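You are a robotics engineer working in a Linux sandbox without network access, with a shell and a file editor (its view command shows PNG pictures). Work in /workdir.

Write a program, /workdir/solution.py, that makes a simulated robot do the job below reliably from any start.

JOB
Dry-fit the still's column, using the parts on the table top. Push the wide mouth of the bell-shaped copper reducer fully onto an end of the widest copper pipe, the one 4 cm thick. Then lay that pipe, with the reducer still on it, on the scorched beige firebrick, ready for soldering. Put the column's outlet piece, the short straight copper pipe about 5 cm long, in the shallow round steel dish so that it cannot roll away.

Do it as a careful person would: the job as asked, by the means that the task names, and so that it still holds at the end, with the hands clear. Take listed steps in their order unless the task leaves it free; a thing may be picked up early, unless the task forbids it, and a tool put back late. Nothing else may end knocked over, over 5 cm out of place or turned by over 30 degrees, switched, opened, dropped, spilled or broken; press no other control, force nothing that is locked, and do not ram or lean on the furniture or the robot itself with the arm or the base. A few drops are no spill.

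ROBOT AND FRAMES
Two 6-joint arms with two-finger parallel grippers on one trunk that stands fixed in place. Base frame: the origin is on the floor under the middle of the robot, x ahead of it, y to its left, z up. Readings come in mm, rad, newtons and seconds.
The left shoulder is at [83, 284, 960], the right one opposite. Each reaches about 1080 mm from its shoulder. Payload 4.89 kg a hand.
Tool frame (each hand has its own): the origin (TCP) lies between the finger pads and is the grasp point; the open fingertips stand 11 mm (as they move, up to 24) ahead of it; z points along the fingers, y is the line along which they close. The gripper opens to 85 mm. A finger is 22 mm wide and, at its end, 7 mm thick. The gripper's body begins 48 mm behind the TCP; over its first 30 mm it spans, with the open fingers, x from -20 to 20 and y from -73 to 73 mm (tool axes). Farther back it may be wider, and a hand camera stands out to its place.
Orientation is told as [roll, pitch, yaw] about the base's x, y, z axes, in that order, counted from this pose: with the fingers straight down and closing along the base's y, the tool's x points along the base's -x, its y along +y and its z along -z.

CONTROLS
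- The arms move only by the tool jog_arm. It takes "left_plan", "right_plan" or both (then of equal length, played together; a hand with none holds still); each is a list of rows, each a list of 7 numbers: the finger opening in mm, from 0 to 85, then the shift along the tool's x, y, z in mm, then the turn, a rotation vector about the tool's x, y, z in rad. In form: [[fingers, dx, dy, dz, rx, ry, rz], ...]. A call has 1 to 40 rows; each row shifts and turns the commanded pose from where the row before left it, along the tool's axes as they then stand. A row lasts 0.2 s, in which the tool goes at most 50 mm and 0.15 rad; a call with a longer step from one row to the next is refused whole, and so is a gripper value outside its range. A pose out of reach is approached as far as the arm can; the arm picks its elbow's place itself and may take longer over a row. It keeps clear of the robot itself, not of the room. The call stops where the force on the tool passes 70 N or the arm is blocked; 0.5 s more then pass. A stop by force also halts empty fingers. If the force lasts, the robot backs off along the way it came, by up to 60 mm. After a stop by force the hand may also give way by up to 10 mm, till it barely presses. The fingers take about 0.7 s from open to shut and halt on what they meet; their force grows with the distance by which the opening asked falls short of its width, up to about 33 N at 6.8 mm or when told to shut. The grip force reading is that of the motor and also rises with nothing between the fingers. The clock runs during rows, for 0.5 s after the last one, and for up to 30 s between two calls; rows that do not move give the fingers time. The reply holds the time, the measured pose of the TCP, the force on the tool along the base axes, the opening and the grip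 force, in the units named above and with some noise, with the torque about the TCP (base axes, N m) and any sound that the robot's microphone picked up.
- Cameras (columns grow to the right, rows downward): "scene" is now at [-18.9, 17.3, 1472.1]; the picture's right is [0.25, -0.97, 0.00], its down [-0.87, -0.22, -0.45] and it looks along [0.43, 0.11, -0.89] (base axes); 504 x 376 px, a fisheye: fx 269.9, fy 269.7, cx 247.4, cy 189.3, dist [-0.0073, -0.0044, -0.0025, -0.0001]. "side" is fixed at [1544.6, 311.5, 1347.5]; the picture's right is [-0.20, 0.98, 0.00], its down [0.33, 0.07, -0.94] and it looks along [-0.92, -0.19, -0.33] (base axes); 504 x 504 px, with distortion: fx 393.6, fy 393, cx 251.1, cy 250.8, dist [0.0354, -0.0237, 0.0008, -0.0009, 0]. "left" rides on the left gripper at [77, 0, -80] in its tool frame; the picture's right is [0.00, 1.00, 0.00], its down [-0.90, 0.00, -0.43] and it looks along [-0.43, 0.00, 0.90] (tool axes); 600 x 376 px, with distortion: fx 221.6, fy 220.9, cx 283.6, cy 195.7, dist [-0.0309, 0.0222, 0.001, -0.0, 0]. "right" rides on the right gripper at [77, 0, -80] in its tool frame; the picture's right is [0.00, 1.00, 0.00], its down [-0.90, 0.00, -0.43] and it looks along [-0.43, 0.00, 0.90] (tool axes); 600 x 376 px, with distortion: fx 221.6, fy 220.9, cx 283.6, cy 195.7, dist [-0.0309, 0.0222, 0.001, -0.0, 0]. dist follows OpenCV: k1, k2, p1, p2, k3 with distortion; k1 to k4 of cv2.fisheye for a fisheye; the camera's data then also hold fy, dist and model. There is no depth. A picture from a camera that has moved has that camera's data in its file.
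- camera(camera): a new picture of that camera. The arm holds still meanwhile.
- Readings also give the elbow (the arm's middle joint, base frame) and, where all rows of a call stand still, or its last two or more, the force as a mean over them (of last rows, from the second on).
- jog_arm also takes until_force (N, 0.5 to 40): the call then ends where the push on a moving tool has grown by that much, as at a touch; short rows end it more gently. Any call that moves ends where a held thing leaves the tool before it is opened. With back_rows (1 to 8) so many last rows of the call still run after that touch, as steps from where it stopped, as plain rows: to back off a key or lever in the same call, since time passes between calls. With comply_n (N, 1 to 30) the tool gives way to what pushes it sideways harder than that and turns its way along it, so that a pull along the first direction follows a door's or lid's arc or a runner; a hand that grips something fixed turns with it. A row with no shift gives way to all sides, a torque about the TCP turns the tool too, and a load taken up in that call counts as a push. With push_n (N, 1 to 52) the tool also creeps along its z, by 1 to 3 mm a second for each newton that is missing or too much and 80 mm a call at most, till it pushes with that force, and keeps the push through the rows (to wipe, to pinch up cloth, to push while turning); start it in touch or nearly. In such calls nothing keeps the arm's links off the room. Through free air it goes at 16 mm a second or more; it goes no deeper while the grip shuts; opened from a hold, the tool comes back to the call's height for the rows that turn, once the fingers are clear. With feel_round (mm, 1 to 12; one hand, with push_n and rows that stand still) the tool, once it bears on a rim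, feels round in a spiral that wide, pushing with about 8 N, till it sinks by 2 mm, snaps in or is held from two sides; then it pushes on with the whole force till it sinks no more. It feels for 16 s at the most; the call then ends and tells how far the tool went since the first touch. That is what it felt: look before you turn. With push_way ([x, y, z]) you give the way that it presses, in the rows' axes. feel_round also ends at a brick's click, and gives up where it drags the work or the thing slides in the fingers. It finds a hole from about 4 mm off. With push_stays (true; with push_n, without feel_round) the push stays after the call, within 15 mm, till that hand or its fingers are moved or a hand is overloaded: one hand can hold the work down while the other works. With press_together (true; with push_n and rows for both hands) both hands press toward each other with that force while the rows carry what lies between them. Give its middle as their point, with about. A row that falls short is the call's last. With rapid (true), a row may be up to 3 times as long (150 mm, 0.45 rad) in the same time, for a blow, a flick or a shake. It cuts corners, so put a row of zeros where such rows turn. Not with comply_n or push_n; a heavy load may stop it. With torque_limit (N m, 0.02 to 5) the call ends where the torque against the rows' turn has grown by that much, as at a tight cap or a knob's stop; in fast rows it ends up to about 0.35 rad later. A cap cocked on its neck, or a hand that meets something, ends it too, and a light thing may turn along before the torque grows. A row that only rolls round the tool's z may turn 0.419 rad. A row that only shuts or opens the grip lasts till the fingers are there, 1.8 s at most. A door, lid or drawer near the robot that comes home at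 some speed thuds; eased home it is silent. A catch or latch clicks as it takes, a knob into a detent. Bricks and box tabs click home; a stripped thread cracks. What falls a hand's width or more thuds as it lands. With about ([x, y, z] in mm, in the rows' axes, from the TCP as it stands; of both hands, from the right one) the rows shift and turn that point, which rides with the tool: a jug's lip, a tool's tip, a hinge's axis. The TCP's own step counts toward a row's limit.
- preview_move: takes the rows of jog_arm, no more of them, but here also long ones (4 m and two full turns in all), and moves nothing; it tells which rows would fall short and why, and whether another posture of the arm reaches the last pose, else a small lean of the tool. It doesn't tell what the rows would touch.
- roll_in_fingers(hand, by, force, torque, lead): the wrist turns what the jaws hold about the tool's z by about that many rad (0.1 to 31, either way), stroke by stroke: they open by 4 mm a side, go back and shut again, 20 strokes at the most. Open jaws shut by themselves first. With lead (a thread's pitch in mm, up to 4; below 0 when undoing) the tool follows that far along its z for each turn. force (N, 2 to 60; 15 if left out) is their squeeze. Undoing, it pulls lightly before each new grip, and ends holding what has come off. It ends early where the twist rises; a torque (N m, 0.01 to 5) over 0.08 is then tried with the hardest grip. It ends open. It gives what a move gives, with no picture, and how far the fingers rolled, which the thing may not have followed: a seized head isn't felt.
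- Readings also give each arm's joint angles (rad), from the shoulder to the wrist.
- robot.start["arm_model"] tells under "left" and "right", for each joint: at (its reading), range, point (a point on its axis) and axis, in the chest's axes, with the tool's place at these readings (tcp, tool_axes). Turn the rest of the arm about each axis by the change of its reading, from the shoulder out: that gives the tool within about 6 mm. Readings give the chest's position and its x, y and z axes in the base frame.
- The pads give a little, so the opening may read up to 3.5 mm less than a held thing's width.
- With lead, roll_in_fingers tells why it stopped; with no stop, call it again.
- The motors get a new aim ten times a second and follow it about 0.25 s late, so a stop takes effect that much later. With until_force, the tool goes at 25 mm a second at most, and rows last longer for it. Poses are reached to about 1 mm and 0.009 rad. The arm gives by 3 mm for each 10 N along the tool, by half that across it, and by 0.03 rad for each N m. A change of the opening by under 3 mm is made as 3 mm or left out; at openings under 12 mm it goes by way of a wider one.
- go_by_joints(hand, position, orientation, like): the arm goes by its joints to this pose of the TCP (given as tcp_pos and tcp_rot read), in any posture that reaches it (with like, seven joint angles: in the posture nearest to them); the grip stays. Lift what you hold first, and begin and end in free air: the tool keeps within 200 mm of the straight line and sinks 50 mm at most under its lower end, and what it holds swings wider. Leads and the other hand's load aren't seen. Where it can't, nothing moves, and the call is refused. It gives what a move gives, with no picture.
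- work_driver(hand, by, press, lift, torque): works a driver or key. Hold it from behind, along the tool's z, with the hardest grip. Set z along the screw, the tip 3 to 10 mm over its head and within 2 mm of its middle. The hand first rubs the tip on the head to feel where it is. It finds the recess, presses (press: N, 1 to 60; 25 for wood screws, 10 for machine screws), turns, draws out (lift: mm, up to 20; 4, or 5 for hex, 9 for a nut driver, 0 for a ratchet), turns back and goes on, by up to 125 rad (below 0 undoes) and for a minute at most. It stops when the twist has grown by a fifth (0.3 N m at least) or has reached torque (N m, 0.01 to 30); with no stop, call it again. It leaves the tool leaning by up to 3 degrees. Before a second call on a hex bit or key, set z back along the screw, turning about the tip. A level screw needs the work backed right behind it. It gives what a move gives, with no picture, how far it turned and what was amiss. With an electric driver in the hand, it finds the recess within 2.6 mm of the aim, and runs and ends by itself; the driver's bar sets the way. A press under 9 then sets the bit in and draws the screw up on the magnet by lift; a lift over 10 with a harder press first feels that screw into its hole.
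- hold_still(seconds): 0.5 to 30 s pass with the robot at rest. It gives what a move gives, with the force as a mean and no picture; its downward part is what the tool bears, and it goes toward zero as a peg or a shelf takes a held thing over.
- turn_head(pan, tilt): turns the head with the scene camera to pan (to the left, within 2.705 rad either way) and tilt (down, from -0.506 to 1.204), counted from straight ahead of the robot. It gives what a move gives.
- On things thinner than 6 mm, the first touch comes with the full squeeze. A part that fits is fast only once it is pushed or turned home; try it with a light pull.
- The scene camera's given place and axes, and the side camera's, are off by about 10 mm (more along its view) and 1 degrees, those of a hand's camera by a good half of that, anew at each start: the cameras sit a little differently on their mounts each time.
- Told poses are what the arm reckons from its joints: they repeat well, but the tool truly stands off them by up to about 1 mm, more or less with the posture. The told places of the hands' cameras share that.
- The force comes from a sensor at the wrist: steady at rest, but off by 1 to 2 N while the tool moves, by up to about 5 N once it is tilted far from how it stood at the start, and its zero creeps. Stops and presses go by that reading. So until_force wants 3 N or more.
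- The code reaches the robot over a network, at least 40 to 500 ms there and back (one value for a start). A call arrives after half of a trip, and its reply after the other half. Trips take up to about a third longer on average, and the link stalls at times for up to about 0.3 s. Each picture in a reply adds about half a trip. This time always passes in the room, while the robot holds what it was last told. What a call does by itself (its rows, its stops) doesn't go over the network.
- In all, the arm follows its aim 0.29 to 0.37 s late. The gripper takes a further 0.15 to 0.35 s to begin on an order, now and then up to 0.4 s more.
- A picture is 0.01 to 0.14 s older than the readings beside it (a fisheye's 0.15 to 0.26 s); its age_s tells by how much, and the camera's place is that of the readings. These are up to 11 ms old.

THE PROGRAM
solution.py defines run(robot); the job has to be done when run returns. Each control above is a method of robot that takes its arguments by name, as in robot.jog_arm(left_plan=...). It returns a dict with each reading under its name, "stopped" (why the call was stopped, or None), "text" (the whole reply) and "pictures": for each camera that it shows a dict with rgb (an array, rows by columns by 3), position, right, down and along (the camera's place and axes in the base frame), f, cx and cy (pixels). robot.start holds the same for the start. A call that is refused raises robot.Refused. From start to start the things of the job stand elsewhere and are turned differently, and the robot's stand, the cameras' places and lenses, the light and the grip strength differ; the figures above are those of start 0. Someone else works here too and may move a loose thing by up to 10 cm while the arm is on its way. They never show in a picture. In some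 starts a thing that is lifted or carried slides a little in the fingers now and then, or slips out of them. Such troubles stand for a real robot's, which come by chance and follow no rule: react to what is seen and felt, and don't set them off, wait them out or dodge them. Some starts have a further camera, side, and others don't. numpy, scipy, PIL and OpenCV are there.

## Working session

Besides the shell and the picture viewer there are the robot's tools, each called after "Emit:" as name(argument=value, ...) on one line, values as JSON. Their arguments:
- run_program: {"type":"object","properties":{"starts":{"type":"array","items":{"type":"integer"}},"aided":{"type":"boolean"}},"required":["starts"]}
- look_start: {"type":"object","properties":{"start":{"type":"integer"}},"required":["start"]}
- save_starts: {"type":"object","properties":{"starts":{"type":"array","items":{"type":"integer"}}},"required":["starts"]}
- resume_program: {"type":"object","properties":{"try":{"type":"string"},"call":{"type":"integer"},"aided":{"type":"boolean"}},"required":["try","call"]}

Start 0 reads:
time: 0.0
left_tcp_pos: [572.2, 369.2, 1167.1]
left_tcp_rot: [0.0, 0.0, 0.0]
left_wrist_force: [0.0, 0.0, 0.0]
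left_ft_torque: [0.0, 0.0, 0.0]
left_finger_gap: 85.2
left_gripper_force: 0.0
left_joint angles: [-0.164, 0.014, 0.0, 1.496, 1.51, 1.571, -0.164]
left_elbow: [66.8, 413.9, 1385.0]
right_tcp_pos: [458.6, -119.9, 1214.1]
right_tcp_rot: [0.0, 0.0, 0.0]
right_wrist_force: [0.0, 0.0, 0.0]
right_ft_torque: [0.0, 0.0, 0.0]
right_finger_gap: 85.2
right_gripper_force: 0.1
right_joint angles: [0.374, -0.012, 0.0, 1.4, 1.389, 1.571, 0.374]
right_elbow: [53.0, -415.0, 1385.0]
chest position: [-0.2, 0.0, 960.0]
chest axes: [[1.0, 0.0004, 0.0], [-0.0004, 1.0, 0.0], [0.0, 0.0, 1.0]]
head pan, tilt: [0.251, 1.108]
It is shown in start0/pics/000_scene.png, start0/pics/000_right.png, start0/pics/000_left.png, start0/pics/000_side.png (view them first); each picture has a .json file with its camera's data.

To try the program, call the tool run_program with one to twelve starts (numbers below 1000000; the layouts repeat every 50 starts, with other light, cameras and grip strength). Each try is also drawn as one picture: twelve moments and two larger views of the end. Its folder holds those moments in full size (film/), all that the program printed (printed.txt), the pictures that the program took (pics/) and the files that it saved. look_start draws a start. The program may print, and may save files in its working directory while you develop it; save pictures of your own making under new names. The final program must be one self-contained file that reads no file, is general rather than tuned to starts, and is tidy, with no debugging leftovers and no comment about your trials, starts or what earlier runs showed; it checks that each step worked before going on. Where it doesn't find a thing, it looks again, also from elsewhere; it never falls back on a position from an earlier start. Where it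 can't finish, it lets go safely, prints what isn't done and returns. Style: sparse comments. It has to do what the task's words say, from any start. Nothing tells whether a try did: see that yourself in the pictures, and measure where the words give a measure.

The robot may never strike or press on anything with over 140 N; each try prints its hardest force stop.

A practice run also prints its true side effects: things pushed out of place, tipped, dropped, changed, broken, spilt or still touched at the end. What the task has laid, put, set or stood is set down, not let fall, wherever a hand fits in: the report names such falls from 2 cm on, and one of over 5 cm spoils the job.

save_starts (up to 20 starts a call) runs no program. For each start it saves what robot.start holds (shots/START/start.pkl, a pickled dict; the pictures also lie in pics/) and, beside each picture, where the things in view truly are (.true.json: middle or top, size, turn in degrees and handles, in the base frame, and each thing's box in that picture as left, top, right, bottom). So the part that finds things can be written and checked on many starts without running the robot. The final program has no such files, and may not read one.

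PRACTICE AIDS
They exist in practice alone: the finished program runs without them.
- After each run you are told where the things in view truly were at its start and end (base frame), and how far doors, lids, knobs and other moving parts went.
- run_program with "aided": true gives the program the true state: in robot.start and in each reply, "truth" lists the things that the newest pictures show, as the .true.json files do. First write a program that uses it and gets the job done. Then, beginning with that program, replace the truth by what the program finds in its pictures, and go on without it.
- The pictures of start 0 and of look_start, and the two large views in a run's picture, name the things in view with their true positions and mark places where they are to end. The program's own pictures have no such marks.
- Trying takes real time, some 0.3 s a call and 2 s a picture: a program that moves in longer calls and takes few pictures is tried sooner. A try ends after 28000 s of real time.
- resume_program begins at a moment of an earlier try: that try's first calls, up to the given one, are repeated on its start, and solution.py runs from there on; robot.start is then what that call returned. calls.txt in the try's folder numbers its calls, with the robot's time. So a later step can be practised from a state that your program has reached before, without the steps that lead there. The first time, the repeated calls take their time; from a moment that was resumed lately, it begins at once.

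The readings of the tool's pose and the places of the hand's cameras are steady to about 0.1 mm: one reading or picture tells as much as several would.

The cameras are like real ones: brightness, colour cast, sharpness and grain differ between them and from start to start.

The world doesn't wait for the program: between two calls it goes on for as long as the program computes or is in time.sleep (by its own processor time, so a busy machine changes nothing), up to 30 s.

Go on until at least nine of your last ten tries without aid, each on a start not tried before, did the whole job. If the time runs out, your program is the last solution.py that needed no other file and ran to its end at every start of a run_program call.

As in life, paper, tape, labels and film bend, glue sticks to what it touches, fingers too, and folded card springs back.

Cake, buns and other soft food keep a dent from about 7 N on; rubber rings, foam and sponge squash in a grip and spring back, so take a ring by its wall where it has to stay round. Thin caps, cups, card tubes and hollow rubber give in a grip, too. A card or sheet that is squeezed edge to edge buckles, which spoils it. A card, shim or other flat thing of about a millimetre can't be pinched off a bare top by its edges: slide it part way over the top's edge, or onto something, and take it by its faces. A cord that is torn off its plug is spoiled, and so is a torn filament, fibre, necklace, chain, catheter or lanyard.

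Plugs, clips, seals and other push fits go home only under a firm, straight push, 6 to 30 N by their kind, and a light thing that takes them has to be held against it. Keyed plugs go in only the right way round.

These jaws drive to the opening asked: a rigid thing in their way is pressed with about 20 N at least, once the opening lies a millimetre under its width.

```bash
cd /workdir; ls -laR . | head -60; cat start0/pics/*.json; nproc; free -g; python3 -c "import cv2, scipy, numpy, sys; print(cv2.__version__, scipy.__version__, numpy.__version__, sys.version)"
```

```text
.:
total 16
drwxr-xr-x  4 agent agent 4096 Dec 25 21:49 .
drwxr-xr-x 22 root  root  4096 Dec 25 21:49 ..
drwxr-xr-x  2 agent agent 4096 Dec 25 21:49 pics
drwxr-xr-x  3 agent agent 4096 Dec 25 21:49 start0

./pics:
total 8
drwxr-xr-x 2 agent agent 4096 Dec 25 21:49 .
drwxr-xr-x 4 agent agent 4096 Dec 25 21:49 ..

./start0:
total 12
drwxr-xr-x 3 agent agent 4096 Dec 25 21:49 .
drwxr-xr-x 4 agent agent 4096 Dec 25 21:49 ..
drwxr-xr-x 2 agent agent 4096 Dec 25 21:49 pics

./start0/pics:
total 1284
drwxr-xr-x 2 agent agent   4096 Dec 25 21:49 .
drwxr-xr-x 3 agent agent   4096 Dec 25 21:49 ..
-rw-r--r-- 1 agent agent    268 Jan  1  1970 000_left.json
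-rw-r--r-- 1 agent agent 345836 Jan  1  1970 000_left.png
-rw-r--r-- 1 agent agent    265 Jan  1  1970 000_right.json
-rw-r--r-- 1 agent agent 294657 Jan  1  1970 000_right.png
-rw-r--r-- 1 agent agent    274 Jan  1  1970 000_scene.json
-rw-r--r-- 1 agent agent 287188 Jan  1  1970 000_scene.png
-rw-r--r-- 1 agent agent    275 Jan  1  1970 000_side.json
-rw-r--r-- 1 agent agent 352801 Jan  1  1970 000_side.png
{"position": [496.1, 369.4, 1246.6], "right": [-0.0013, 1.0, 0.0003], "down": [0.9031, 0.0011, 0.4293], "along": [0.4293, 0.0007, -0.9031], "f": 221.6, "cx": 283.6, "cy": 195.7, "fy": 220.9, "dist": [-0.0309, 0.0222, 0.001, -0.0, 0], "model": "radial", "age_s": 0.107}{"position": [382.8, -120.1, 1293.9], "right": [-0.0015, 1.0, 0.0001], "down": [0.9028, 0.0013, 0.43], "along": [0.43, 0.0008, -0.9028], "f": 221.6, "cx": 283.6, "cy": 195.7, "fy": 220.9, "dist": [-0.0309, 0.0222, 0.001, -0.0, 0], "model": "radial", "age_s": 0.101}{"position": [-18.9, 17.3, 1472.1], "right": [0.2496, -0.9683, 0.0], "down": [-0.8666, -0.2234, -0.4462], "along": [0.4321, 0.1114, -0.8949], "f": 269.9, "cx": 247.4, "cy": 189.3, "fy": 269.7, "dist": [-0.0073, -0.0044, -0.0025, -0.0001], "model": "fisheye", "age_s": 0.204}{"position": [1544.6, 311.5, 1347.5], "right": [-0.2025, 0.9793, 0.0], "down": [0.3257, 0.0674, -0.9431], "along": [-0.9235, -0.191, -0.3326], "f": 393.6, "cx": 251.1, "cy": 250.8, "fy": 393.0, "dist": [0.0354, -0.0237, 0.0008, -0.0009, 0], "model": "radial", "age_s": 0.088}2
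               total        used        free      shared  buff/cache   available
Mem:               3           0           3           0           0           3
Swap:              0           0           0
4.12.0 1.16.1 2.3.5 3.13.15 (main, Aug  5 2026, 12:25:43) [GCC 15.3.0]
```

View /workdir/start0/pics/000_scene.png

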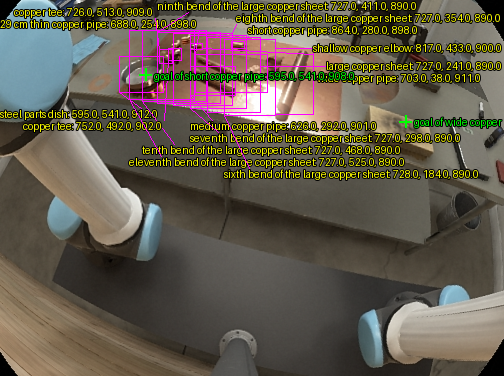

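View /workdir/start0/pics/000_right.png

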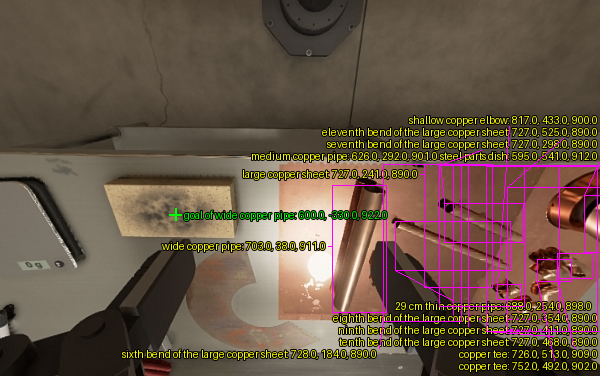

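View /workdir/start0/pics/000_left.png

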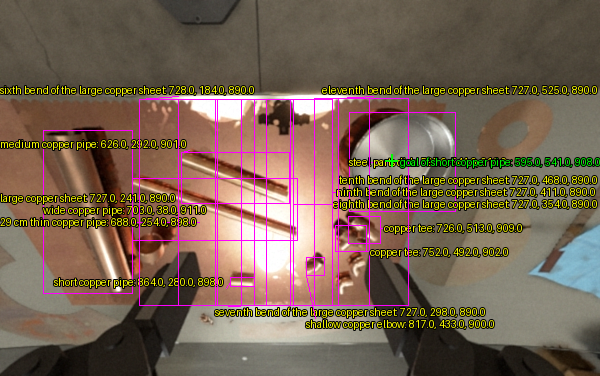

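View /workdir/start0/pics/000_side.png

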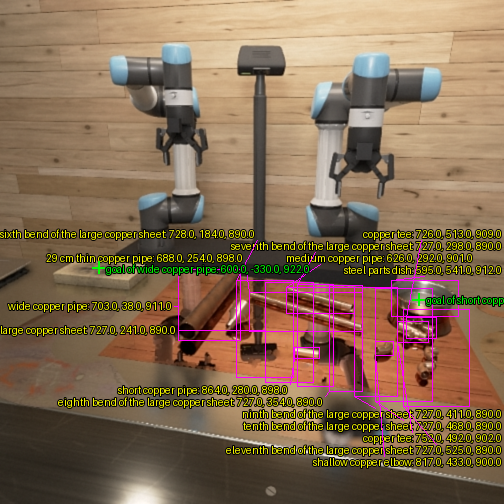

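Emit:
save_starts(starts=[0,1,2,3,4,5,6,7,8,9,10,11,12,13,14,15,16,17,18,19])

```text
shots/0: start.pkl, pics/000_scene.true.json, pics/000_right.true.json, pics/000_left.true.json, pics/000_side.true.json
shots/1: start.pkl, pics/000_scene.true.json, pics/000_right.true.json, pics/000_left.true.json, pics/000_side.true.json
shots/2: start.pkl, pics/000_scene.true.json, pics/000_right.true.json, pics/000_left.true.json, pics/000_side.true.json
shots/3: start.pkl, pics/000_scene.true.json, pics/000_right.true.json, pics/000_left.true.json, pics/000_side.true.json
shots/4: start.pkl, pics/000_scene.true.json, pics/000_right.true.json, pics/000_left.true.json, pics/000_side.true.json
shots/5: start.pkl, pics/000_scene.true.json, pics/000_right.true.json, pics/000_left.true.json, pics/000_side.true.json
shots/6: start.pkl, pics/000_scene.true.json, pics/000_right.true.json, pics/000_left.true.json, pics/000_side.true.json
shots/7: start.pkl, pics/000_scene.true.json, pics/000_right.true.json, pics/000_left.true.json, pics/000_side.true.json
shots/8: start.pkl, pics/000_scene.true.json, pics/000_right.true.json, pics/000_left.true.json, pics/000_side.true.json
shots/9: start.pkl, pics/000_scene.true.json, pics/000_right.true.json, pics/000_left.true.json, pics/000_side.true.json
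shots/10: start.pkl, pics/000_scene.true.json, pics/000_right.true.json, pics/000_left.true.json, pics/000_side.true.json
shots/11: start.pkl, pics/000_scene.true.json, pics/000_right.true.json, pics/000_left.true.json, pics/000_side.true.json
shots/12: start.pkl, pics/000_scene.true.json, pics/000_right.true.json, pics/000_left.true.json, pics/000_side.true.json
shots/13: start.pkl, pics/000_scene.true.json, pics/000_right.true.json, pics/000_left.true.json, pics/000_side.true.json
shots/14: start.pkl, pics/000_scene.true.json, pics/000_right.true.json, pics/000_left.true.json, pics/000_side.true.json
shots/15: start.pkl, pics/000_scene.true.json, pics/000_right.true.json, pics/000_left.true.json, pics/000_side.true.json
shots/16: start.pkl, pics/000_scene.true.json, pics/000_right.true.json, pics/000_left.true.json, pics/000_side.true.json
shots/17: start.pkl, pics/000_scene.true.json, pics/000_right.true.json, pics/000_left.true.json, pics/000_side.true.json
shots/18: start.pkl, pics/000_scene.true.json, pics/000_right.true.json, pics/000_left.true.json, pics/000_side.true.json
shots/19: start.pkl, pics/000_scene.true.json, pics/000_right.true.json, pics/000_left.true.json, pics/000_side.true.json
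```

```bash
cd /workdir; ls shots/0 shots/0/pics; for c in scene left right side; do echo $c; cat shots/0/pics/000_$c.true.json; echo; done; python3 -c "
import pickle
d=pickle.load(open('shots/0/start.pkl','rb'))
for k,v in d.items():
    if k=='pictures':
        for c,p in v.items(): print(c,{a:(b if a!='rgb' else b.shape) for a,b in p.items()})
    else: print(k,':',v)
"
```

```text
shots/0:
pics
start.pkl

shots/0/pics:
000_left.json
000_left.png
000_left.true.json
000_right.json
000_right.png
000_right.true.json
000_scene.json
000_scene.png
000_scene.true.json
000_side.json
000_side.png
000_side.true.json
scene
{"time_s": 0.0, "things": [{"name": "wide copper pipe", "centre": [703.0, 38.0, 911.0], "size": [41.0, 41.0, 309.0], "yaw": -94.0, "tilt": 90, "foot_top_z": [891.0, 931.0], "box": [275, 48, 313, 114]}, {"name": "firebrick", "top": [600.0, -330.0, 922.0], "size": [216.0, 108.0], "yaw": 90.0}, {"name": "short copper pipe", "centre": [864.0, 280.0, 898.0], "size": [15.0, 15.0, 46.0], "yaw": -5.0, "tilt": 90, "foot_top_z": [891.0, 906.0], "box": [231, 41, 244, 48]}, {"name": "steel parts dish", "centre": [595.0, 541.0, 912.0], "size": [150.0, 146.0, 42.0], "yaw": 83.0, "tilt": 0, "foot_top_z": [891.0, 933.0], "box": [119, 56, 163, 92]}, {"name": "medium copper pipe", "centre": [626.0, 292.0, 901.0], "size": [21.0, 21.0, 175.0], "yaw": -23.0, "tilt": 90, "foot_top_z": [891.0, 912.0], "box": [190, 66, 235, 95]}, {"name": "29 cm thin copper pipe", "centre": [688.0, 254.0, 898.0], "size": [15.0, 15.0, 294.0], "yaw": -22.0, "tilt": 90, "foot_top_z": [891.0, 906.0], "box": [195, 54, 267, 92]}, {"name": "eighth bend of the large copper sheet", "centre": [727.0, 354.0, 890.0], "moves": "turns", "axis": [1.0, 0.0, 0.0], "pivot": [729.0, 326.0, 890.0], "now": -0.0, "shut_open":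 [0.0, 45.0], "box": [173, 33, 232, 105]}, {"name": "ninth bend of the large copper sheet", "centre": [727.0, 411.0, 890.0], "moves": "turns", "axis": [1.0, 0.0, 0.0], "pivot": [729.0, 383.0, 890.0], "now": -0.0, "shut_open": [0.0, 45.0], "box": [157, 32, 220, 103]}, {"name": "seventh bend of the large copper sheet", "centre": [727.0, 298.0, 890.0], "moves": "turns", "axis": [1.0, 0.0, 0.0], "pivot": [729.0, 269.0, 890.0], "now": 0.0, "shut_open": [0.0, 45.0], "box": [190, 35, 246, 108]}, {"name": "tenth bend of the large copper sheet", "centre": [727.0, 468.0, 890.0], "moves": "turns", "axis": [1.0, 0.0, 0.0], "pivot": [729.0, 439.0, 890.0], "now": -0.0, "shut_open": [0.0, 45.0], "box": [142, 30, 206, 101]}, {"name": "copper tee", "centre": [726.0, 513.0, 909.0], "size": [39.0, 25.0, 58.0], "yaw": -40.0, "tilt": 93, "foot_top_z": [884.0, 933.0], "box": [159, 49, 172, 63]}, {"name": "copper tee", "centre": [752.0, 492.0, 902.0], "size": [39.0, 25.0, 58.0], "yaw": -35.0, "tilt": 93, "foot_top_z": [886.0, 918.0], "box": [168, 48, 181, 60]}, {"name": "large copper sheet", "centre": [727.0, 241.0, 890.0], "size": [57.0, 441.0, 1.0], "yaw": 90.0, "tilt": 0, "foot_top_z": [890.0, 891.0], "box": [207, 37, 260, 112]}, {"name": "eleventh bend of the large copper sheet", "centre": [727.0, 525.0, 890.0], "moves": "turns", "axis": [1.0, 0.0, 0.0], "pivot": [729.0, 496.0, 890.0], "now": -0.0, "shut_open": [0.0, 45.0], "box": [129, 30, 194, 99]}, {"name": "sixth bend of the large copper sheet", "centre": [728.0, 184.0, 890.0], "moves": "turns", "axis": [-1.0, 0.0, 0.0], "pivot": [729.0, 213.0, 890.0], "now": 0.0, "shut_open": [0.0, 45.0], "box": [224, 39, 275, 115]}, {"name": "shallow copper elbow", "centre": [817.0, 433.0, 900.0], "size": [29.0, 18.0, 39.0], "yaw": -158.0, "tilt": 90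, "foot_top_z": [891.0, 909.0], "box": [190, 43, 202, 49]}]}
left
{"time_s": 0.0, "things": [{"name": "wide copper pipe", "centre": [703.0, 38.0, 911.0], "size": [41.0, 41.0, 309.0], "yaw": -94.0, "tilt": 90, "foot_top_z": [891.0, 931.0], "box": [43, 130, 132, 293]}, {"name": "firebrick", "top": [600.0, -330.0, 922.0], "size": [216.0, 108.0], "yaw": 90.0}, {"name": "short copper pipe", "centre": [864.0, 280.0, 898.0], "size": [15.0, 15.0, 46.0], "yaw": -5.0, "tilt": 90, "foot_top_z": [891.0, 906.0], "box": [230, 277, 254, 286]}, {"name": "steel parts dish", "centre": [595.0, 541.0, 912.0], "size": [150.0, 146.0, 42.0], "yaw": 83.0, "tilt": 0, "foot_top_z": [891.0, 933.0], "box": [349, 112, 455, 211]}, {"name": "medium copper pipe", "centre": [626.0, 292.0, 901.0], "size": [21.0, 21.0, 175.0], "yaw": -23.0, "tilt": 90, "foot_top_z": [891.0, 912.0], "box": [181, 152, 289, 203]}, {"name": "29 cm thin copper pipe", "centre": [688.0, 254.0, 898.0], "size": [15.0, 15.0, 294.0], "yaw": -22.0, "tilt": 90, "foot_top_z": [891.0, 906.0], "box": [132, 178, 297, 240]}, {"name": "eighth bend of the large copper sheet", "centre": [727.0, 354.0, 890.0], "moves": "turns", "axis": [1.0, 0.0, 0.0], "pivot": [729.0, 326.0, 890.0], "now": -0.0, "shut_open": [0.0, 45.0], "box": [254, 99, 293, 305]}, {"name": "ninth bend of the large copper sheet", "centre": [727.0, 411.0, 890.0], "moves": "turns", "axis": [1.0, 0.0, 0.0], "pivot": [729.0, 383.0, 890.0], "now": -0.0, "shut_open": [0.0, 45.0], "box": [290, 99, 332, 305]}, {"name": "seventh bend of the large copper sheet", "centre": [727.0, 298.0, 890.0], "moves": "turns", "axis": [1.0, 0.0, 0.0], "pivot": [729.0, 269.0, 890.0], "now": 0.0, "shut_open": [0.0, 45.0], "box": [215, 99, 266, 305]}, {"name": "tenth bend of the large copper sheet", "centre":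 [727.0, 468.0, 890.0], "moves": "turns", "axis": [1.0, 0.0, 0.0], "pivot": [729.0, 439.0, 890.0], "now": -0.0, "shut_open": [0.0, 45.0], "box": [314, 98, 369, 305]}, {"name": "copper tee", "centre": [726.0, 513.0, 909.0], "size": [39.0, 25.0, 58.0], "yaw": -40.0, "tilt": 93, "foot_top_z": [884.0, 933.0], "box": [348, 216, 380, 243]}, {"name": "copper tee", "centre": [752.0, 492.0, 902.0], "size": [39.0, 25.0, 58.0], "yaw": -35.0, "tilt": 93, "foot_top_z": [886.0, 918.0], "box": [335, 225, 366, 251]}, {"name": "large copper sheet", "centre": [727.0, 241.0, 890.0], "size": [57.0, 441.0, 1.0], "yaw": 90.0, "tilt": 0, "foot_top_z": [890.0, 891.0], "box": [178, 99, 241, 305]}, {"name": "eleventh bend of the large copper sheet", "centre": [727.0, 525.0, 890.0], "moves": "turns", "axis": [1.0, 0.0, 0.0], "pivot": [729.0, 496.0, 890.0], "now": -0.0, "shut_open": [0.0, 45.0], "box": [338, 98, 408, 305]}, {"name": "sixth bend of the large copper sheet", "centre": [728.0, 184.0, 890.0], "moves": "turns", "axis": [-1.0, 0.0, 0.0], "pivot": [729.0, 213.0, 890.0], "now": 0.0, "shut_open": [0.0, 45.0], "box": [139, 99, 217, 305]}, {"name": "shallow copper elbow", "centre": [817.0, 433.0, 900.0], "size": [29.0, 18.0, 39.0], "yaw": -158.0, "tilt": 90, "foot_top_z": [891.0, 909.0], "box": [306, 257, 324, 275]}]}
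right
{"time_s": 0.0, "things": [{"name": "wide copper pipe", "centre": [703.0, 38.0, 911.0], "size": [41.0, 41.0, 309.0], "yaw": -94.0, "tilt": 90, "foot_top_z": [891.0, 931.0], "box": [332, 185, 386, 312]}, {"name": "firebrick", "top": [600.0, -330.0, 922.0], "size": [216.0, 108.0], "yaw": 90.0}, {"name": "short copper pipe", "centre": [864.0, 280.0, 898.0], "size": [15.0, 15.0, 46.0], "yaw": -5.0, "tilt": 90, "foot_top_z": [891.0, 906.0]}, {"name": "steel parts dish", "centre": [595.0, 541.0, 912.0], "size": [150.0, 146.0, 42.0], "yaw": 83.0, "tilt": 0, "foot_top_z": [891.0, 933.0], "box": [584, 195, 614, 252]}, {"name": "medium copper pipe", "centre": [626.0, 292.0, 901.0], "size": [21.0, 21.0, 175.0], "yaw": -23.0, "tilt": 90, "foot_top_z": [891.0, 912.0], "box": [444, 203, 523, 242]}, {"name": "29 cm thin copper pipe", "centre": [688.0, 254.0, 898.0], "size": [15.0, 15.0, 294.0], "yaw": -22.0, "tilt": 90, "foot_top_z": [891.0, 906.0], "box": [395, 221, 510, 270]}, {"name": "eighth bend of the large copper sheet", "centre": [727.0, 354.0, 890.0], "moves": "turns", "axis": [1.0, 0.0, 0.0], "pivot": [729.0, 326.0, 890.0], "now": -0.0, "shut_open": [0.0, 45.0], "box": [453, 165, 559, 319]}, {"name": "ninth bend of the large copper sheet", "centre": [727.0, 411.0, 890.0], "moves": "turns", "axis": [1.0, 0.0, 0.0], "pivot": [729.0, 383.0, 890.0], "now": -0.0, "shut_open": [0.0, 45.0], "box": [468, 165, 597, 329]}, {"name": "seventh bend of the large copper sheet", "centre": [727.0, 298.0, 890.0], "moves": "turns", "axis": [1.0, 0.0, 0.0], "pivot": [729.0, 269.0, 890.0], "now": 0.0, "shut_open": [0.0, 45.0], "box": [439, 165, 524, 306]}, {"name": "tenth bend of the large copper sheet", "centre": [727.0, 468.0, 890.0], "moves": "turns", "axis": [1.0, 0.0, 0.0], "pivot": [729.0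, 439.0, 890.0], "now": -0.0, "shut_open": [0.0, 45.0], "box": [486, 166, 620, 331]}, {"name": "copper tee", "centre": [726.0, 513.0, 909.0], "size": [39.0, 25.0, 58.0], "yaw": -40.0, "tilt": 93, "foot_top_z": [884.0, 933.0], "box": [557, 253, 592, 278]}, {"name": "copper tee", "centre": [752.0, 492.0, 902.0], "size": [39.0, 25.0, 58.0], "yaw": -35.0, "tilt": 93, "foot_top_z": [886.0, 918.0], "box": [537, 259, 571, 281]}, {"name": "large copper sheet", "centre": [727.0, 241.0, 890.0], "size": [57.0, 441.0, 1.0], "yaw": 90.0, "tilt": 0, "foot_top_z": [890.0, 891.0], "box": [424, 164, 492, 287]}, {"name": "eleventh bend of the large copper sheet", "centre": [727.0, 525.0, 890.0], "moves": "turns", "axis": [1.0, 0.0, 0.0], "pivot": [729.0, 496.0, 890.0], "now": -0.0, "shut_open": [0.0, 45.0], "box": [507, 187, 620, 331]}, {"name": "sixth bend of the large copper sheet", "centre": [728.0, 184.0, 890.0], "moves": "turns", "axis": [-1.0, 0.0, 0.0], "pivot": [729.0, 213.0, 890.0], "now": 0.0, "shut_open": [0.0, 45.0], "box": [383, 164, 461, 321]}, {"name": "shallow copper elbow", "centre": [817.0, 433.0, 900.0], "size": [29.0, 18.0, 39.0], "yaw": -158.0, "tilt": 90, "foot_top_z": [891.0, 909.0], "box": [497, 284, 521, 299]}]}
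side
{"time_s": 0.0, "things": [{"name": "wide copper pipe", "centre": [703.0, 38.0, 911.0], "size": [41.0, 41.0, 309.0], "yaw": -94.0, "tilt": 90, "foot_top_z": [891.0, 931.0], "box": [178, 269, 240, 340]}, {"name": "firebrick", "top": [600.0, -330.0, 922.0], "size": [216.0, 108.0], "yaw": 90.0}, {"name": "short copper pipe", "centre": [864.0, 280.0, 898.0], "size": [15.0, 15.0, 46.0], "yaw": -5.0, "tilt": 90, "foot_top_z": [891.0, 906.0], "box": [294, 347, 319, 358]}, {"name": "steel parts dish", "centre": [595.0, 541.0, 912.0], "size": [150.0, 146.0, 42.0], "yaw": 83.0, "tilt": 0, "foot_top_z": [891.0, 933.0], "box": [391, 280, 458, 316]}, {"name": "medium copper pipe", "centre": [626.0, 292.0, 901.0], "size": [21.0, 21.0, 175.0], "yaw": -23.0, "tilt": 90, "foot_top_z": [891.0, 912.0], "box": [286, 287, 354, 313]}, {"name": "29 cm thin copper pipe", "centre": [688.0, 254.0, 898.0], "size": [15.0, 15.0, 294.0], "yaw": -22.0, "tilt": 90, "foot_top_z": [891.0, 906.0], "box": [249, 292, 362, 331]}, {"name": "eighth bend of the large copper sheet", "centre": [727.0, 354.0, 890.0], "moves": "turns", "axis": [1.0, 0.0, 0.0], "pivot": [729.0, 326.0, 890.0], "now": -0.0, "shut_open": [0.0, 45.0], "box": [329, 285, 362, 391]}, {"name": "ninth bend of the large copper sheet", "centre": [727.0, 411.0, 890.0], "moves": "turns", "axis": [1.0, 0.0, 0.0], "pivot": [729.0, 383.0, 890.0], "now": -0.0, "shut_open": [0.0, 45.0], "box": [354, 287, 397, 396]}, {"name": "seventh bend of the large copper sheet", "centre": [727.0, 298.0, 890.0], "moves": "turns", "axis": [1.0, 0.0, 0.0], "pivot": [729.0, 269.0, 890.0], "now": 0.0, "shut_open": [0.0, 45.0], "box": [297, 284, 333, 386]}, {"name": "tenth bend of the large copper sheet", "centre": [727.0, 468.0, 890.0], "moves": "turns", "axis":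 [1.0, 0.0, 0.0], "pivot": [729.0, 439.0, 890.0], "now": -0.0, "shut_open": [0.0, 45.0], "box": [375, 288, 432, 401]}, {"name": "copper tee", "centre": [726.0, 513.0, 909.0], "size": [39.0, 25.0, 58.0], "yaw": -40.0, "tilt": 93, "foot_top_z": [884.0, 933.0], "box": [406, 317, 436, 338]}, {"name": "copper tee", "centre": [752.0, 492.0, 902.0], "size": [39.0, 25.0, 58.0], "yaw": -35.0, "tilt": 93, "foot_top_z": [886.0, 918.0], "box": [397, 321, 428, 342]}, {"name": "large copper sheet", "centre": [727.0, 241.0, 890.0], "size": [57.0, 441.0, 1.0], "yaw": 90.0, "tilt": 0, "foot_top_z": [890.0, 891.0], "box": [265, 282, 313, 382]}, {"name": "eleventh bend of the large copper sheet", "centre": [727.0, 525.0, 890.0], "moves": "turns", "axis": [1.0, 0.0, 0.0], "pivot": [729.0, 496.0, 890.0], "now": -0.0, "shut_open": [0.0, 45.0], "box": [403, 309, 469, 406]}, {"name": "sixth bend of the large copper sheet", "centre": [728.0, 184.0, 890.0], "moves": "turns", "axis": [-1.0, 0.0, 0.0], "pivot": [729.0, 213.0, 890.0], "now": 0.0, "shut_open": [0.0, 45.0], "box": [236, 280, 293, 377]}, {"name": "shallow copper elbow", "centre": [817.0, 433.0, 900.0], "size": [29.0, 18.0, 39.0], "yaw": -158.0, "tilt": 90, "foot_top_z": [891.0, 909.0], "box": [375, 341, 393, 355]}]}
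stopped : None
text : time: 0.0
left_tcp_pos: [572.2, 369.2, 1167.1]
left_tcp_rot: [0.0, 0.0, 0.0]
left_wrist_force: [0.0, 0.0, 0.0]
left_ft_torque: [0.0, 0.0, 0.0]
left_finger_gap: 85.2
left_gripper_force: 0.0
left_joint angles: [-0.164, 0.014, 0.0, 1.496, 1.51, 1.571, -0.164]
left_elbow: [66.8, 413.9, 1385.0]
right_tcp_pos: [458.6, -119.9, 1214.1]
right_tcp_rot: [0.0, 0.0, 0.0]
right_wrist_force: [0.0, 0.0, 0.0]
right_ft_torque: [0.0, 0.0, 0.0]
right_finger_gap: 85.2
right_gripper_force: 0.1
right_joint angles: [0.374, -0.012, 0.0, 1.4, 1.389, 1.571, 0.374]
right_elbow: [53.0, -415.0, 1385.0]
chest position: [-0.2, 0.0, 960.0]
chest axes: [[1.0, 0.0004, 0.0], [-0.0004, 1.0, 0.0], [0.0, 0.0, 1.0]]
head pan, tilt: [0.251, 1.108]
time : 0.0
left_tcp_pos : [572.2, 369.2, 1167.1]
left_tcp_rot : [0.0, 0.0, 0.0]
left_wrist_force : [0.0, 0.0, 0.0]
left_ft_torque : [0.0, 0.0, 0.0]
left_finger_gap : 85.2
left_gripper_force : 0.0
left_joint angles : [-0.164, 0.014, 0.0, 1.496, 1.51, 1.571, -0.164]
left_elbow : [66.8, 413.9, 1385.0]
right_tcp_pos : [458.6, -119.9, 1214.1]
right_tcp_rot : [0.0, 0.0, 0.0]
right_wrist_force : [0.0, 0.0, 0.0]
right_ft_torque : [0.0, 0.0, 0.0]
right_finger_gap : 85.2
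right_gripper_force : 0.1
right_joint angles : [0.374, -0.012, 0.0, 1.4, 1.389, 1.571, 0.374]
right_elbow : [53.0, -415.0, 1385.0]
chest position : [-0.2, 0.0, 960.0]
chest axes : [[1.0, 0.0004, 0.0], [-0.0004, 1.0, 0.0], [0.0, 0.0, 1.0]]
head pan, tilt : [0.251, 1.108]
scene {'position': array([ -18.9,   17.3, 1472.1]), 'right': array([ 0.2496, -0.9683,  0.    ]), 'down': array([-0.8666, -0.2234, -0.4462]), 'along': array([ 0.4321,  0.1114, -0.8949]), 'f': 269.9, 'cx': 247.4, 'cy': 189.3, 'fy': 269.7, 'dist': array([-0.0073, -0.0044, -0.0025, -0.0001]), 'model': 'fisheye', 'age_s': 0.204, 'rgb': (376, 504, 3)}
right {'position': array([ 382.8, -120.1, 1293.9]), 'right': array([-1.5e-03,  1.0e+00,  1.0e-04]), 'down': array([0.9028, 0.0013, 0.43  ]), 'along': array([ 4.300e-01,  8.000e-04, -9.028e-01]), 'f': 221.6, 'cx': 283.6, 'cy': 195.7, 'fy': 220.9, 'dist': array([-0.0309,  0.0222,  0.001 , -0.    ,  0.    ]), 'model': 'radial', 'age_s': 0.101, 'rgb': (376, 600, 3)}
left {'position': array([ 496.1,  369.4, 1246.6]), 'right': array([-1.3e-03,  1.0e+00,  3.0e-04]), 'down': array([0.9031, 0.0011, 0.4293]), 'along': array([ 4.293e-01,  7.000e-04, -9.031e-01]), 'f': 221.6, 'cx': 283.6, 'cy': 195.7, 'fy': 220.9, 'dist': array([-0.0309,  0.0222,  0.001 , -0.    ,  0.    ]), 'model': 'radial', 'age_s': 0.107, 'rgb': (376, 600, 3)}
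side {'position': array([1544.6,  311.5, 1347.5]), 'right': array([-0.2025,  0.9793,  0.    ]), 'down': array([ 0.3257,  0.0674, -0.9431]), 'along': array([-0.9235, -0.191 , -0.3326]), 'f': 393.6, 'cx': 251.1, 'cy': 250.8, 'fy': 393.0, 'dist': array([ 0.0354, -0.0237,  0.0008, -0.0009,  0.    ]), 'model': 'radial', 'age_s': 0.088, 'rgb': (504, 504, 3)}
arm_model : {'left': {'at': [-0.16424, 0.01396, 0.0, 1.49522, 1.50901, 1.57097, -0.16424], 'range': [[-2.96706, 2.96706], [-1.65806, 1.95477], [0.0, 0.0], [0.03491, 2.86234], [-1.15192, 4.76475], [-2.96706, 2.96706], [-3.05433, 3.05433]], 'point': [[60.0, 420.0, 0.0], [82.6, 283.9, 0.0], [82.6, 283.9, 0.0], [67.0, 414.1, 425.0], [453.0, 478.0, 449.1], [473.8, 352.7, 449.1], [572.4, 369.1, 349.0]], 'axis': [[0.0, 0.0, -1.0], [-0.1635, 0.9866, 0.0], [0.0, 0.0, 0.0], [-0.1635, 0.9866, 0.0], [0.1635, -0.9866, 0.0], [0.9866, 0.1635, -0.0003], [0.0004, -0.0002, 1.0]], 'slides': [False, False, False, False, False, False, False], 'tcp': [572.4, 369.1, 207.0], 'tool_axes': [[-1.0, 0.0, 0.0004], [0.0, 1.0, 0.0002], [-0.0004, 0.0002, -1.0]]}, 'right': {'at': [0.37298, -0.01169, 0.0, 1.4001, 1.38858, 1.5708, 0.37263], 'range': [[-2.96706, 2.96706], [-1.65806, 1.95477], [0.0, 0.0], [0.03491, 2.86234], [-1.15192, 4.76475], [-2.96706, 2.96706], [-3.05433, 3.05433]], 'point': [[60.0, -420.0, 0.0], [9.7, -291.5, 0.0], [9.7, -291.5, 0.0], [52.8, -415.3, 425.0], [411.8, -274.8, 496.1], [365.5, -156.5, 496.1], [458.7, -120.1, 396.2]], 'axis': [[0.0, 0.0, 1.0], [-0.3645, 0.9312, 0.0], [0.0, 0.0, 0.0], [-0.3645, 0.9312, 0.0], [0.3645, -0.9312, 0.0], [-0.9312, -0.3645, -0.0004], [0.0003, 0.0002, -1.0]], 'slides': [False, False, False, False, False, False, False], 'tcp': [458.7, -120.0, 254.1], 'tool_axes': [[-1.0, -0.0004, -0.0003], [-0.0004, 1.0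, 0.0002], [0.0003, 0.0002, -1.0]]}}
```

```bash
cd /workdir; mkdir -p tmp; cat > mont.py <<'E'
import sys, cv2, numpy as np
def mont(paths, out, cols=2, s=1.0, labels=None):
    ims=[cv2.imread(p) if isinstance(p,str) else p for p in paths]
    ims=[cv2.resize(i,None,fx=s,fy=s,interpolation=cv2.INTER_CUBIC) if s!=1 else i.copy() for i in ims]
    if labels:
        for i,l in zip(ims,labels): cv2.putText(i,str(l),(4,16),0,0.55,(0,255,255),1,cv2.LINE_AA)
    h=max(i.shape[0] for i in ims); w=max(i.shape[1] for i in ims)
    rows=(len(ims)+cols-1)//cols
    M=np.zeros((rows*h,cols*w,3),np.uint8)
    for k,i in enumerate(ims):
        M[k//cols*h:k//cols*h+i.shape[0],k%cols*w:k%cols*w+i.shape[1]]=i
    cv2.imwrite(out,M)
if __name__=='__main__':
    mont(sys.argv[4:],sys.argv[1],int(sys.argv[2]),float(sys.argv[3]),labels=[p[-28:] for p in sys.argv[4:]])
E
python3 mont.py tmp/a.png 2 1.6 shots/0/pics/000_{left,right,scene,side}.png
python3 - <<'E'
import json,glob
for s in range(20):
    th={}
    for f in glob.glob(f'/workdir/shots/{s}/pics/*.true.json'):
        for t in json.load(open(f))['things']:
            if 'bend of' in t['name']: continue
            th[(t['name'],tuple(t.get('centre',t.get('top'))))]=t
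    print('--',s)
    for k,t in sorted(th.items()):
        print('   ',t['name'],t.get('centre',t.get('top')),t.get('size'),t.get('yaw'),t.get('tilt'),t.get('foot_top_z'))
    if s>6: break
E
```

```text
-- 0
    29 cm thin copper pipe [688.0, 254.0, 898.0] [15.0, 15.0, 294.0] -22.0 90 [891.0, 906.0]
    copper tee [726.0, 513.0, 909.0] [39.0, 25.0, 58.0] -40.0 93 [884.0, 933.0]
    copper tee [752.0, 492.0, 902.0] [39.0, 25.0, 58.0] -35.0 93 [886.0, 918.0]
    firebrick [600.0, -330.0, 922.0] [216.0, 108.0] 90.0 None None
    large copper sheet [727.0, 241.0, 890.0] [57.0, 441.0, 1.0] 90.0 0 [890.0, 891.0]
    medium copper pipe [626.0, 292.0, 901.0] [21.0, 21.0, 175.0] -23.0 90 [891.0, 912.0]
    shallow copper elbow [817.0, 433.0, 900.0] [29.0, 18.0, 39.0] -158.0 90 [891.0, 909.0]
    short copper pipe [864.0, 280.0, 898.0] [15.0, 15.0, 46.0] -5.0 90 [891.0, 906.0]
    steel parts dish [595.0, 541.0, 912.0] [150.0, 146.0, 42.0] 83.0 0 [891.0, 933.0]
    wide copper pipe [703.0, 38.0, 911.0] [41.0, 41.0, 309.0] -94.0 90 [891.0, 931.0]
-- 1
    29 cm thin copper pipe [688.0, 154.0, 898.0] [15.0, 15.0, 294.0] -22.0 90 [891.0, 906.0]
    copper reducer coupling [774.0, 14.0, 911.0] [44.0, 44.0, 68.0] -109.0 110 [878.0, 943.0]
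    firebrick [600.0, -430.0, 906.0] [229.0, 114.0, 32.0] 90.0 0 [890.0, 922.0]
    firebrick [600.0, -430.0, 922.0] [216.0, 108.0] 90.0 None None
    medium copper pipe [626.0, 192.0, 901.0] [21.0, 21.0, 175.0] -23.0 90 [891.0, 912.0]
    short copper pipe [864.0, 180.0, 898.0] [15.0, 15.0, 46.0] -5.0 90 [891.0, 906.0]
    steel parts dish [575.0, 410.0, 912.0] [150.0, 146.0, 42.0] 91.0 0 [891.0, 933.0]
    wide copper pipe [703.0, -63.0, 911.0] [41.0, 41.0, 309.0] -94.0 90 [891.0, 931.0]
-- 2
    29 cm thin copper pipe [688.0, 204.0, 898.0] [15.0, 15.0, 294.0] -22.0 90 [891.0, 906.0]
    copper reducer coupling [774.0, 64.0, 911.0] [44.0, 44.0, 68.0] -109.0 110 [878.0, 943.0]
    firebrick [600.0, -380.0, 906.0] [229.0, 114.0, 32.0] 90.0 0 [890.0, 922.0]
    firebrick [600.0, -380.0, 922.0] [216.0, 108.0] 90.0 None None
    large copper sheet [728.0, 191.0, 890.0] [57.0, 441.0, 1.0] 90.0 0 [890.0, 891.0]
    medium copper pipe [626.0, 242.0, 901.0] [21.0, 21.0, 175.0] -23.0 90 [891.0, 912.0]
    short copper pipe [864.0, 230.0, 898.0] [15.0, 15.0, 46.0] -5.0 90 [891.0, 906.0]
    steel parts dish [573.0, 447.0, 912.0] [150.0, 146.0, 42.0] 98.0 0 [891.0, 933.0]
    wide copper pipe [703.0, -13.0, 911.0] [41.0, 41.0, 309.0] -94.0 90 [891.0, 931.0]
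-- 3
    29 cm thin copper pipe [688.0, 254.0, 898.0] [15.0, 15.0, 294.0] -22.0 90 [891.0, 906.0]
    copper tee [727.0, 513.0, 909.0] [39.0, 25.0, 58.0] -40.0 93 [884.0, 933.0]
    copper tee [752.0, 492.0, 902.0] [39.0, 25.0, 58.0] -35.0 93 [886.0, 918.0]
    firebrick [600.0, -330.0, 906.0] [229.0, 114.0, 32.0] 90.0 0 [890.0, 922.0]
    firebrick [600.0, -330.0, 922.0] [216.0, 108.0] 90.0 None None
    large copper sheet [728.0, 241.0, 890.0] [57.0, 441.0, 1.0] 90.0 0 [890.0, 891.0]
    medium copper pipe [626.0, 292.0, 901.0] [21.0, 21.0, 175.0] -23.0 90 [891.0, 912.0]
    short copper pipe [864.0, 280.0, 898.0] [15.0, 15.0, 46.0] -5.0 90 [891.0, 906.0]
    steel parts dish [586.0, 514.0, 912.0] [150.0, 146.0, 42.0] -17.0 0 [891.0, 933.0]
    wide copper pipe [703.0, 37.0, 911.0] [41.0, 41.0, 309.0] -94.0 90 [891.0, 931.0]
-- 4
    29 cm thin copper pipe [688.0, 204.0, 898.0] [15.0, 15.0, 294.0] -22.0 90 [891.0, 906.0]
    copper tee [726.0, 463.0, 909.0] [39.0, 25.0, 58.0] -40.0 93 [884.0, 933.0]
    firebrick [600.0, -380.0, 906.0] [229.0, 114.0, 32.0] 90.0 0 [890.0, 922.0]
    firebrick [600.0, -380.0, 922.0] [216.0, 108.0] 90.0 None None
    large copper sheet [728.0, 191.0, 890.0] [57.0, 441.0, 1.0] 90.0 0 [890.0, 891.0]
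    medium copper pipe [626.0, 242.0, 901.0] [21.0, 21.0, 175.0] -23.0 90 [891.0, 912.0]
    short copper pipe [864.0, 230.0, 898.0] [15.0, 15.0, 46.0] -5.0 90 [891.0, 906.0]
    steel parts dish [581.0, 451.0, 912.0] [150.0, 146.0, 42.0] -103.0 0 [891.0, 933.0]
    wide copper pipe [703.0, -12.0, 911.0] [41.0, 41.0, 309.0] -94.0 90 [891.0, 931.0]
-- 5
    29 cm thin copper pipe [688.0, 204.0, 898.0] [15.0, 15.0, 294.0] -22.0 90 [891.0, 906.0]
    copper reducer coupling [774.0, 64.0, 911.0] [44.0, 44.0, 68.0] -109.0 110 [878.0, 943.0]
    copper tee [727.0, 463.0, 909.0] [39.0, 25.0, 58.0] -40.0 93 [884.0, 933.0]
    firebrick [600.0, -380.0, 922.0] [216.0, 108.0] 90.0 None None
    large copper sheet [728.0, 191.0, 890.0] [57.0, 441.0, 1.0] 90.0 0 [890.0, 891.0]
    medium copper pipe [626.0, 242.0, 901.0] [21.0, 21.0, 175.0] -23.0 90 [891.0, 912.0]
    short copper pipe [864.0, 230.0, 898.0] [15.0, 15.0, 46.0] -5.0 90 [891.0, 906.0]
    steel parts dish [585.0, 466.0, 912.0] [150.0, 146.0, 42.0] -90.0 0 [891.0, 933.0]
    wide copper pipe [703.0, -13.0, 911.0] [41.0, 41.0, 309.0] -94.0 90 [891.0, 931.0]
-- 6
    29 cm thin copper pipe [688.0, 254.0, 898.0] [15.0, 15.0, 294.0] -22.0 90 [891.0, 906.0]
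    firebrick [600.0, -330.0, 922.0] [216.0, 108.0] 90.0 None None
    medium copper pipe [626.0, 292.0, 901.0] [21.0, 21.0, 175.0] -23.0 90 [891.0, 912.0]
    short copper pipe [864.0, 280.0, 898.0] [15.0, 15.0, 46.0] -5.0 90 [891.0, 906.0]
    steel parts dish [581.0, 516.0, 912.0] [150.0, 146.0, 42.0] -20.0 0 [891.0, 933.0]
    wide copper pipe [703.0, 37.0, 911.0] [41.0, 41.0, 309.0] -94.0 90 [891.0, 931.0]
-- 7
    29 cm thin copper pipe [688.0, 254.0, 898.0] [15.0, 15.0, 294.0] -22.0 90 [891.0, 906.0]
    firebrick [600.0, -330.0, 906.0] [229.0, 114.0, 32.0] 90.0 0 [890.0, 922.0]
    firebrick [600.0, -330.0, 922.0] [216.0, 108.0] 90.0 None None
    large copper sheet [728.0, 241.0, 890.0] [57.0, 441.0, 1.0] 90.0 0 [890.0, 891.0]
    medium copper pipe [626.0, 292.0, 901.0] [21.0, 21.0, 175.0] -23.0 90 [891.0, 912.0]
    short copper pipe [864.0, 280.0, 898.0] [15.0, 15.0, 46.0] -5.0 90 [891.0, 906.0]
    steel parts dish [564.0, 513.0, 912.0] [150.0, 146.0, 42.0] -84.0 0 [891.0, 933.0]
    wide copper pipe [703.0, 37.0, 911.0] [41.0, 41.0, 309.0] -94.0 90 [891.0, 931.0]
```

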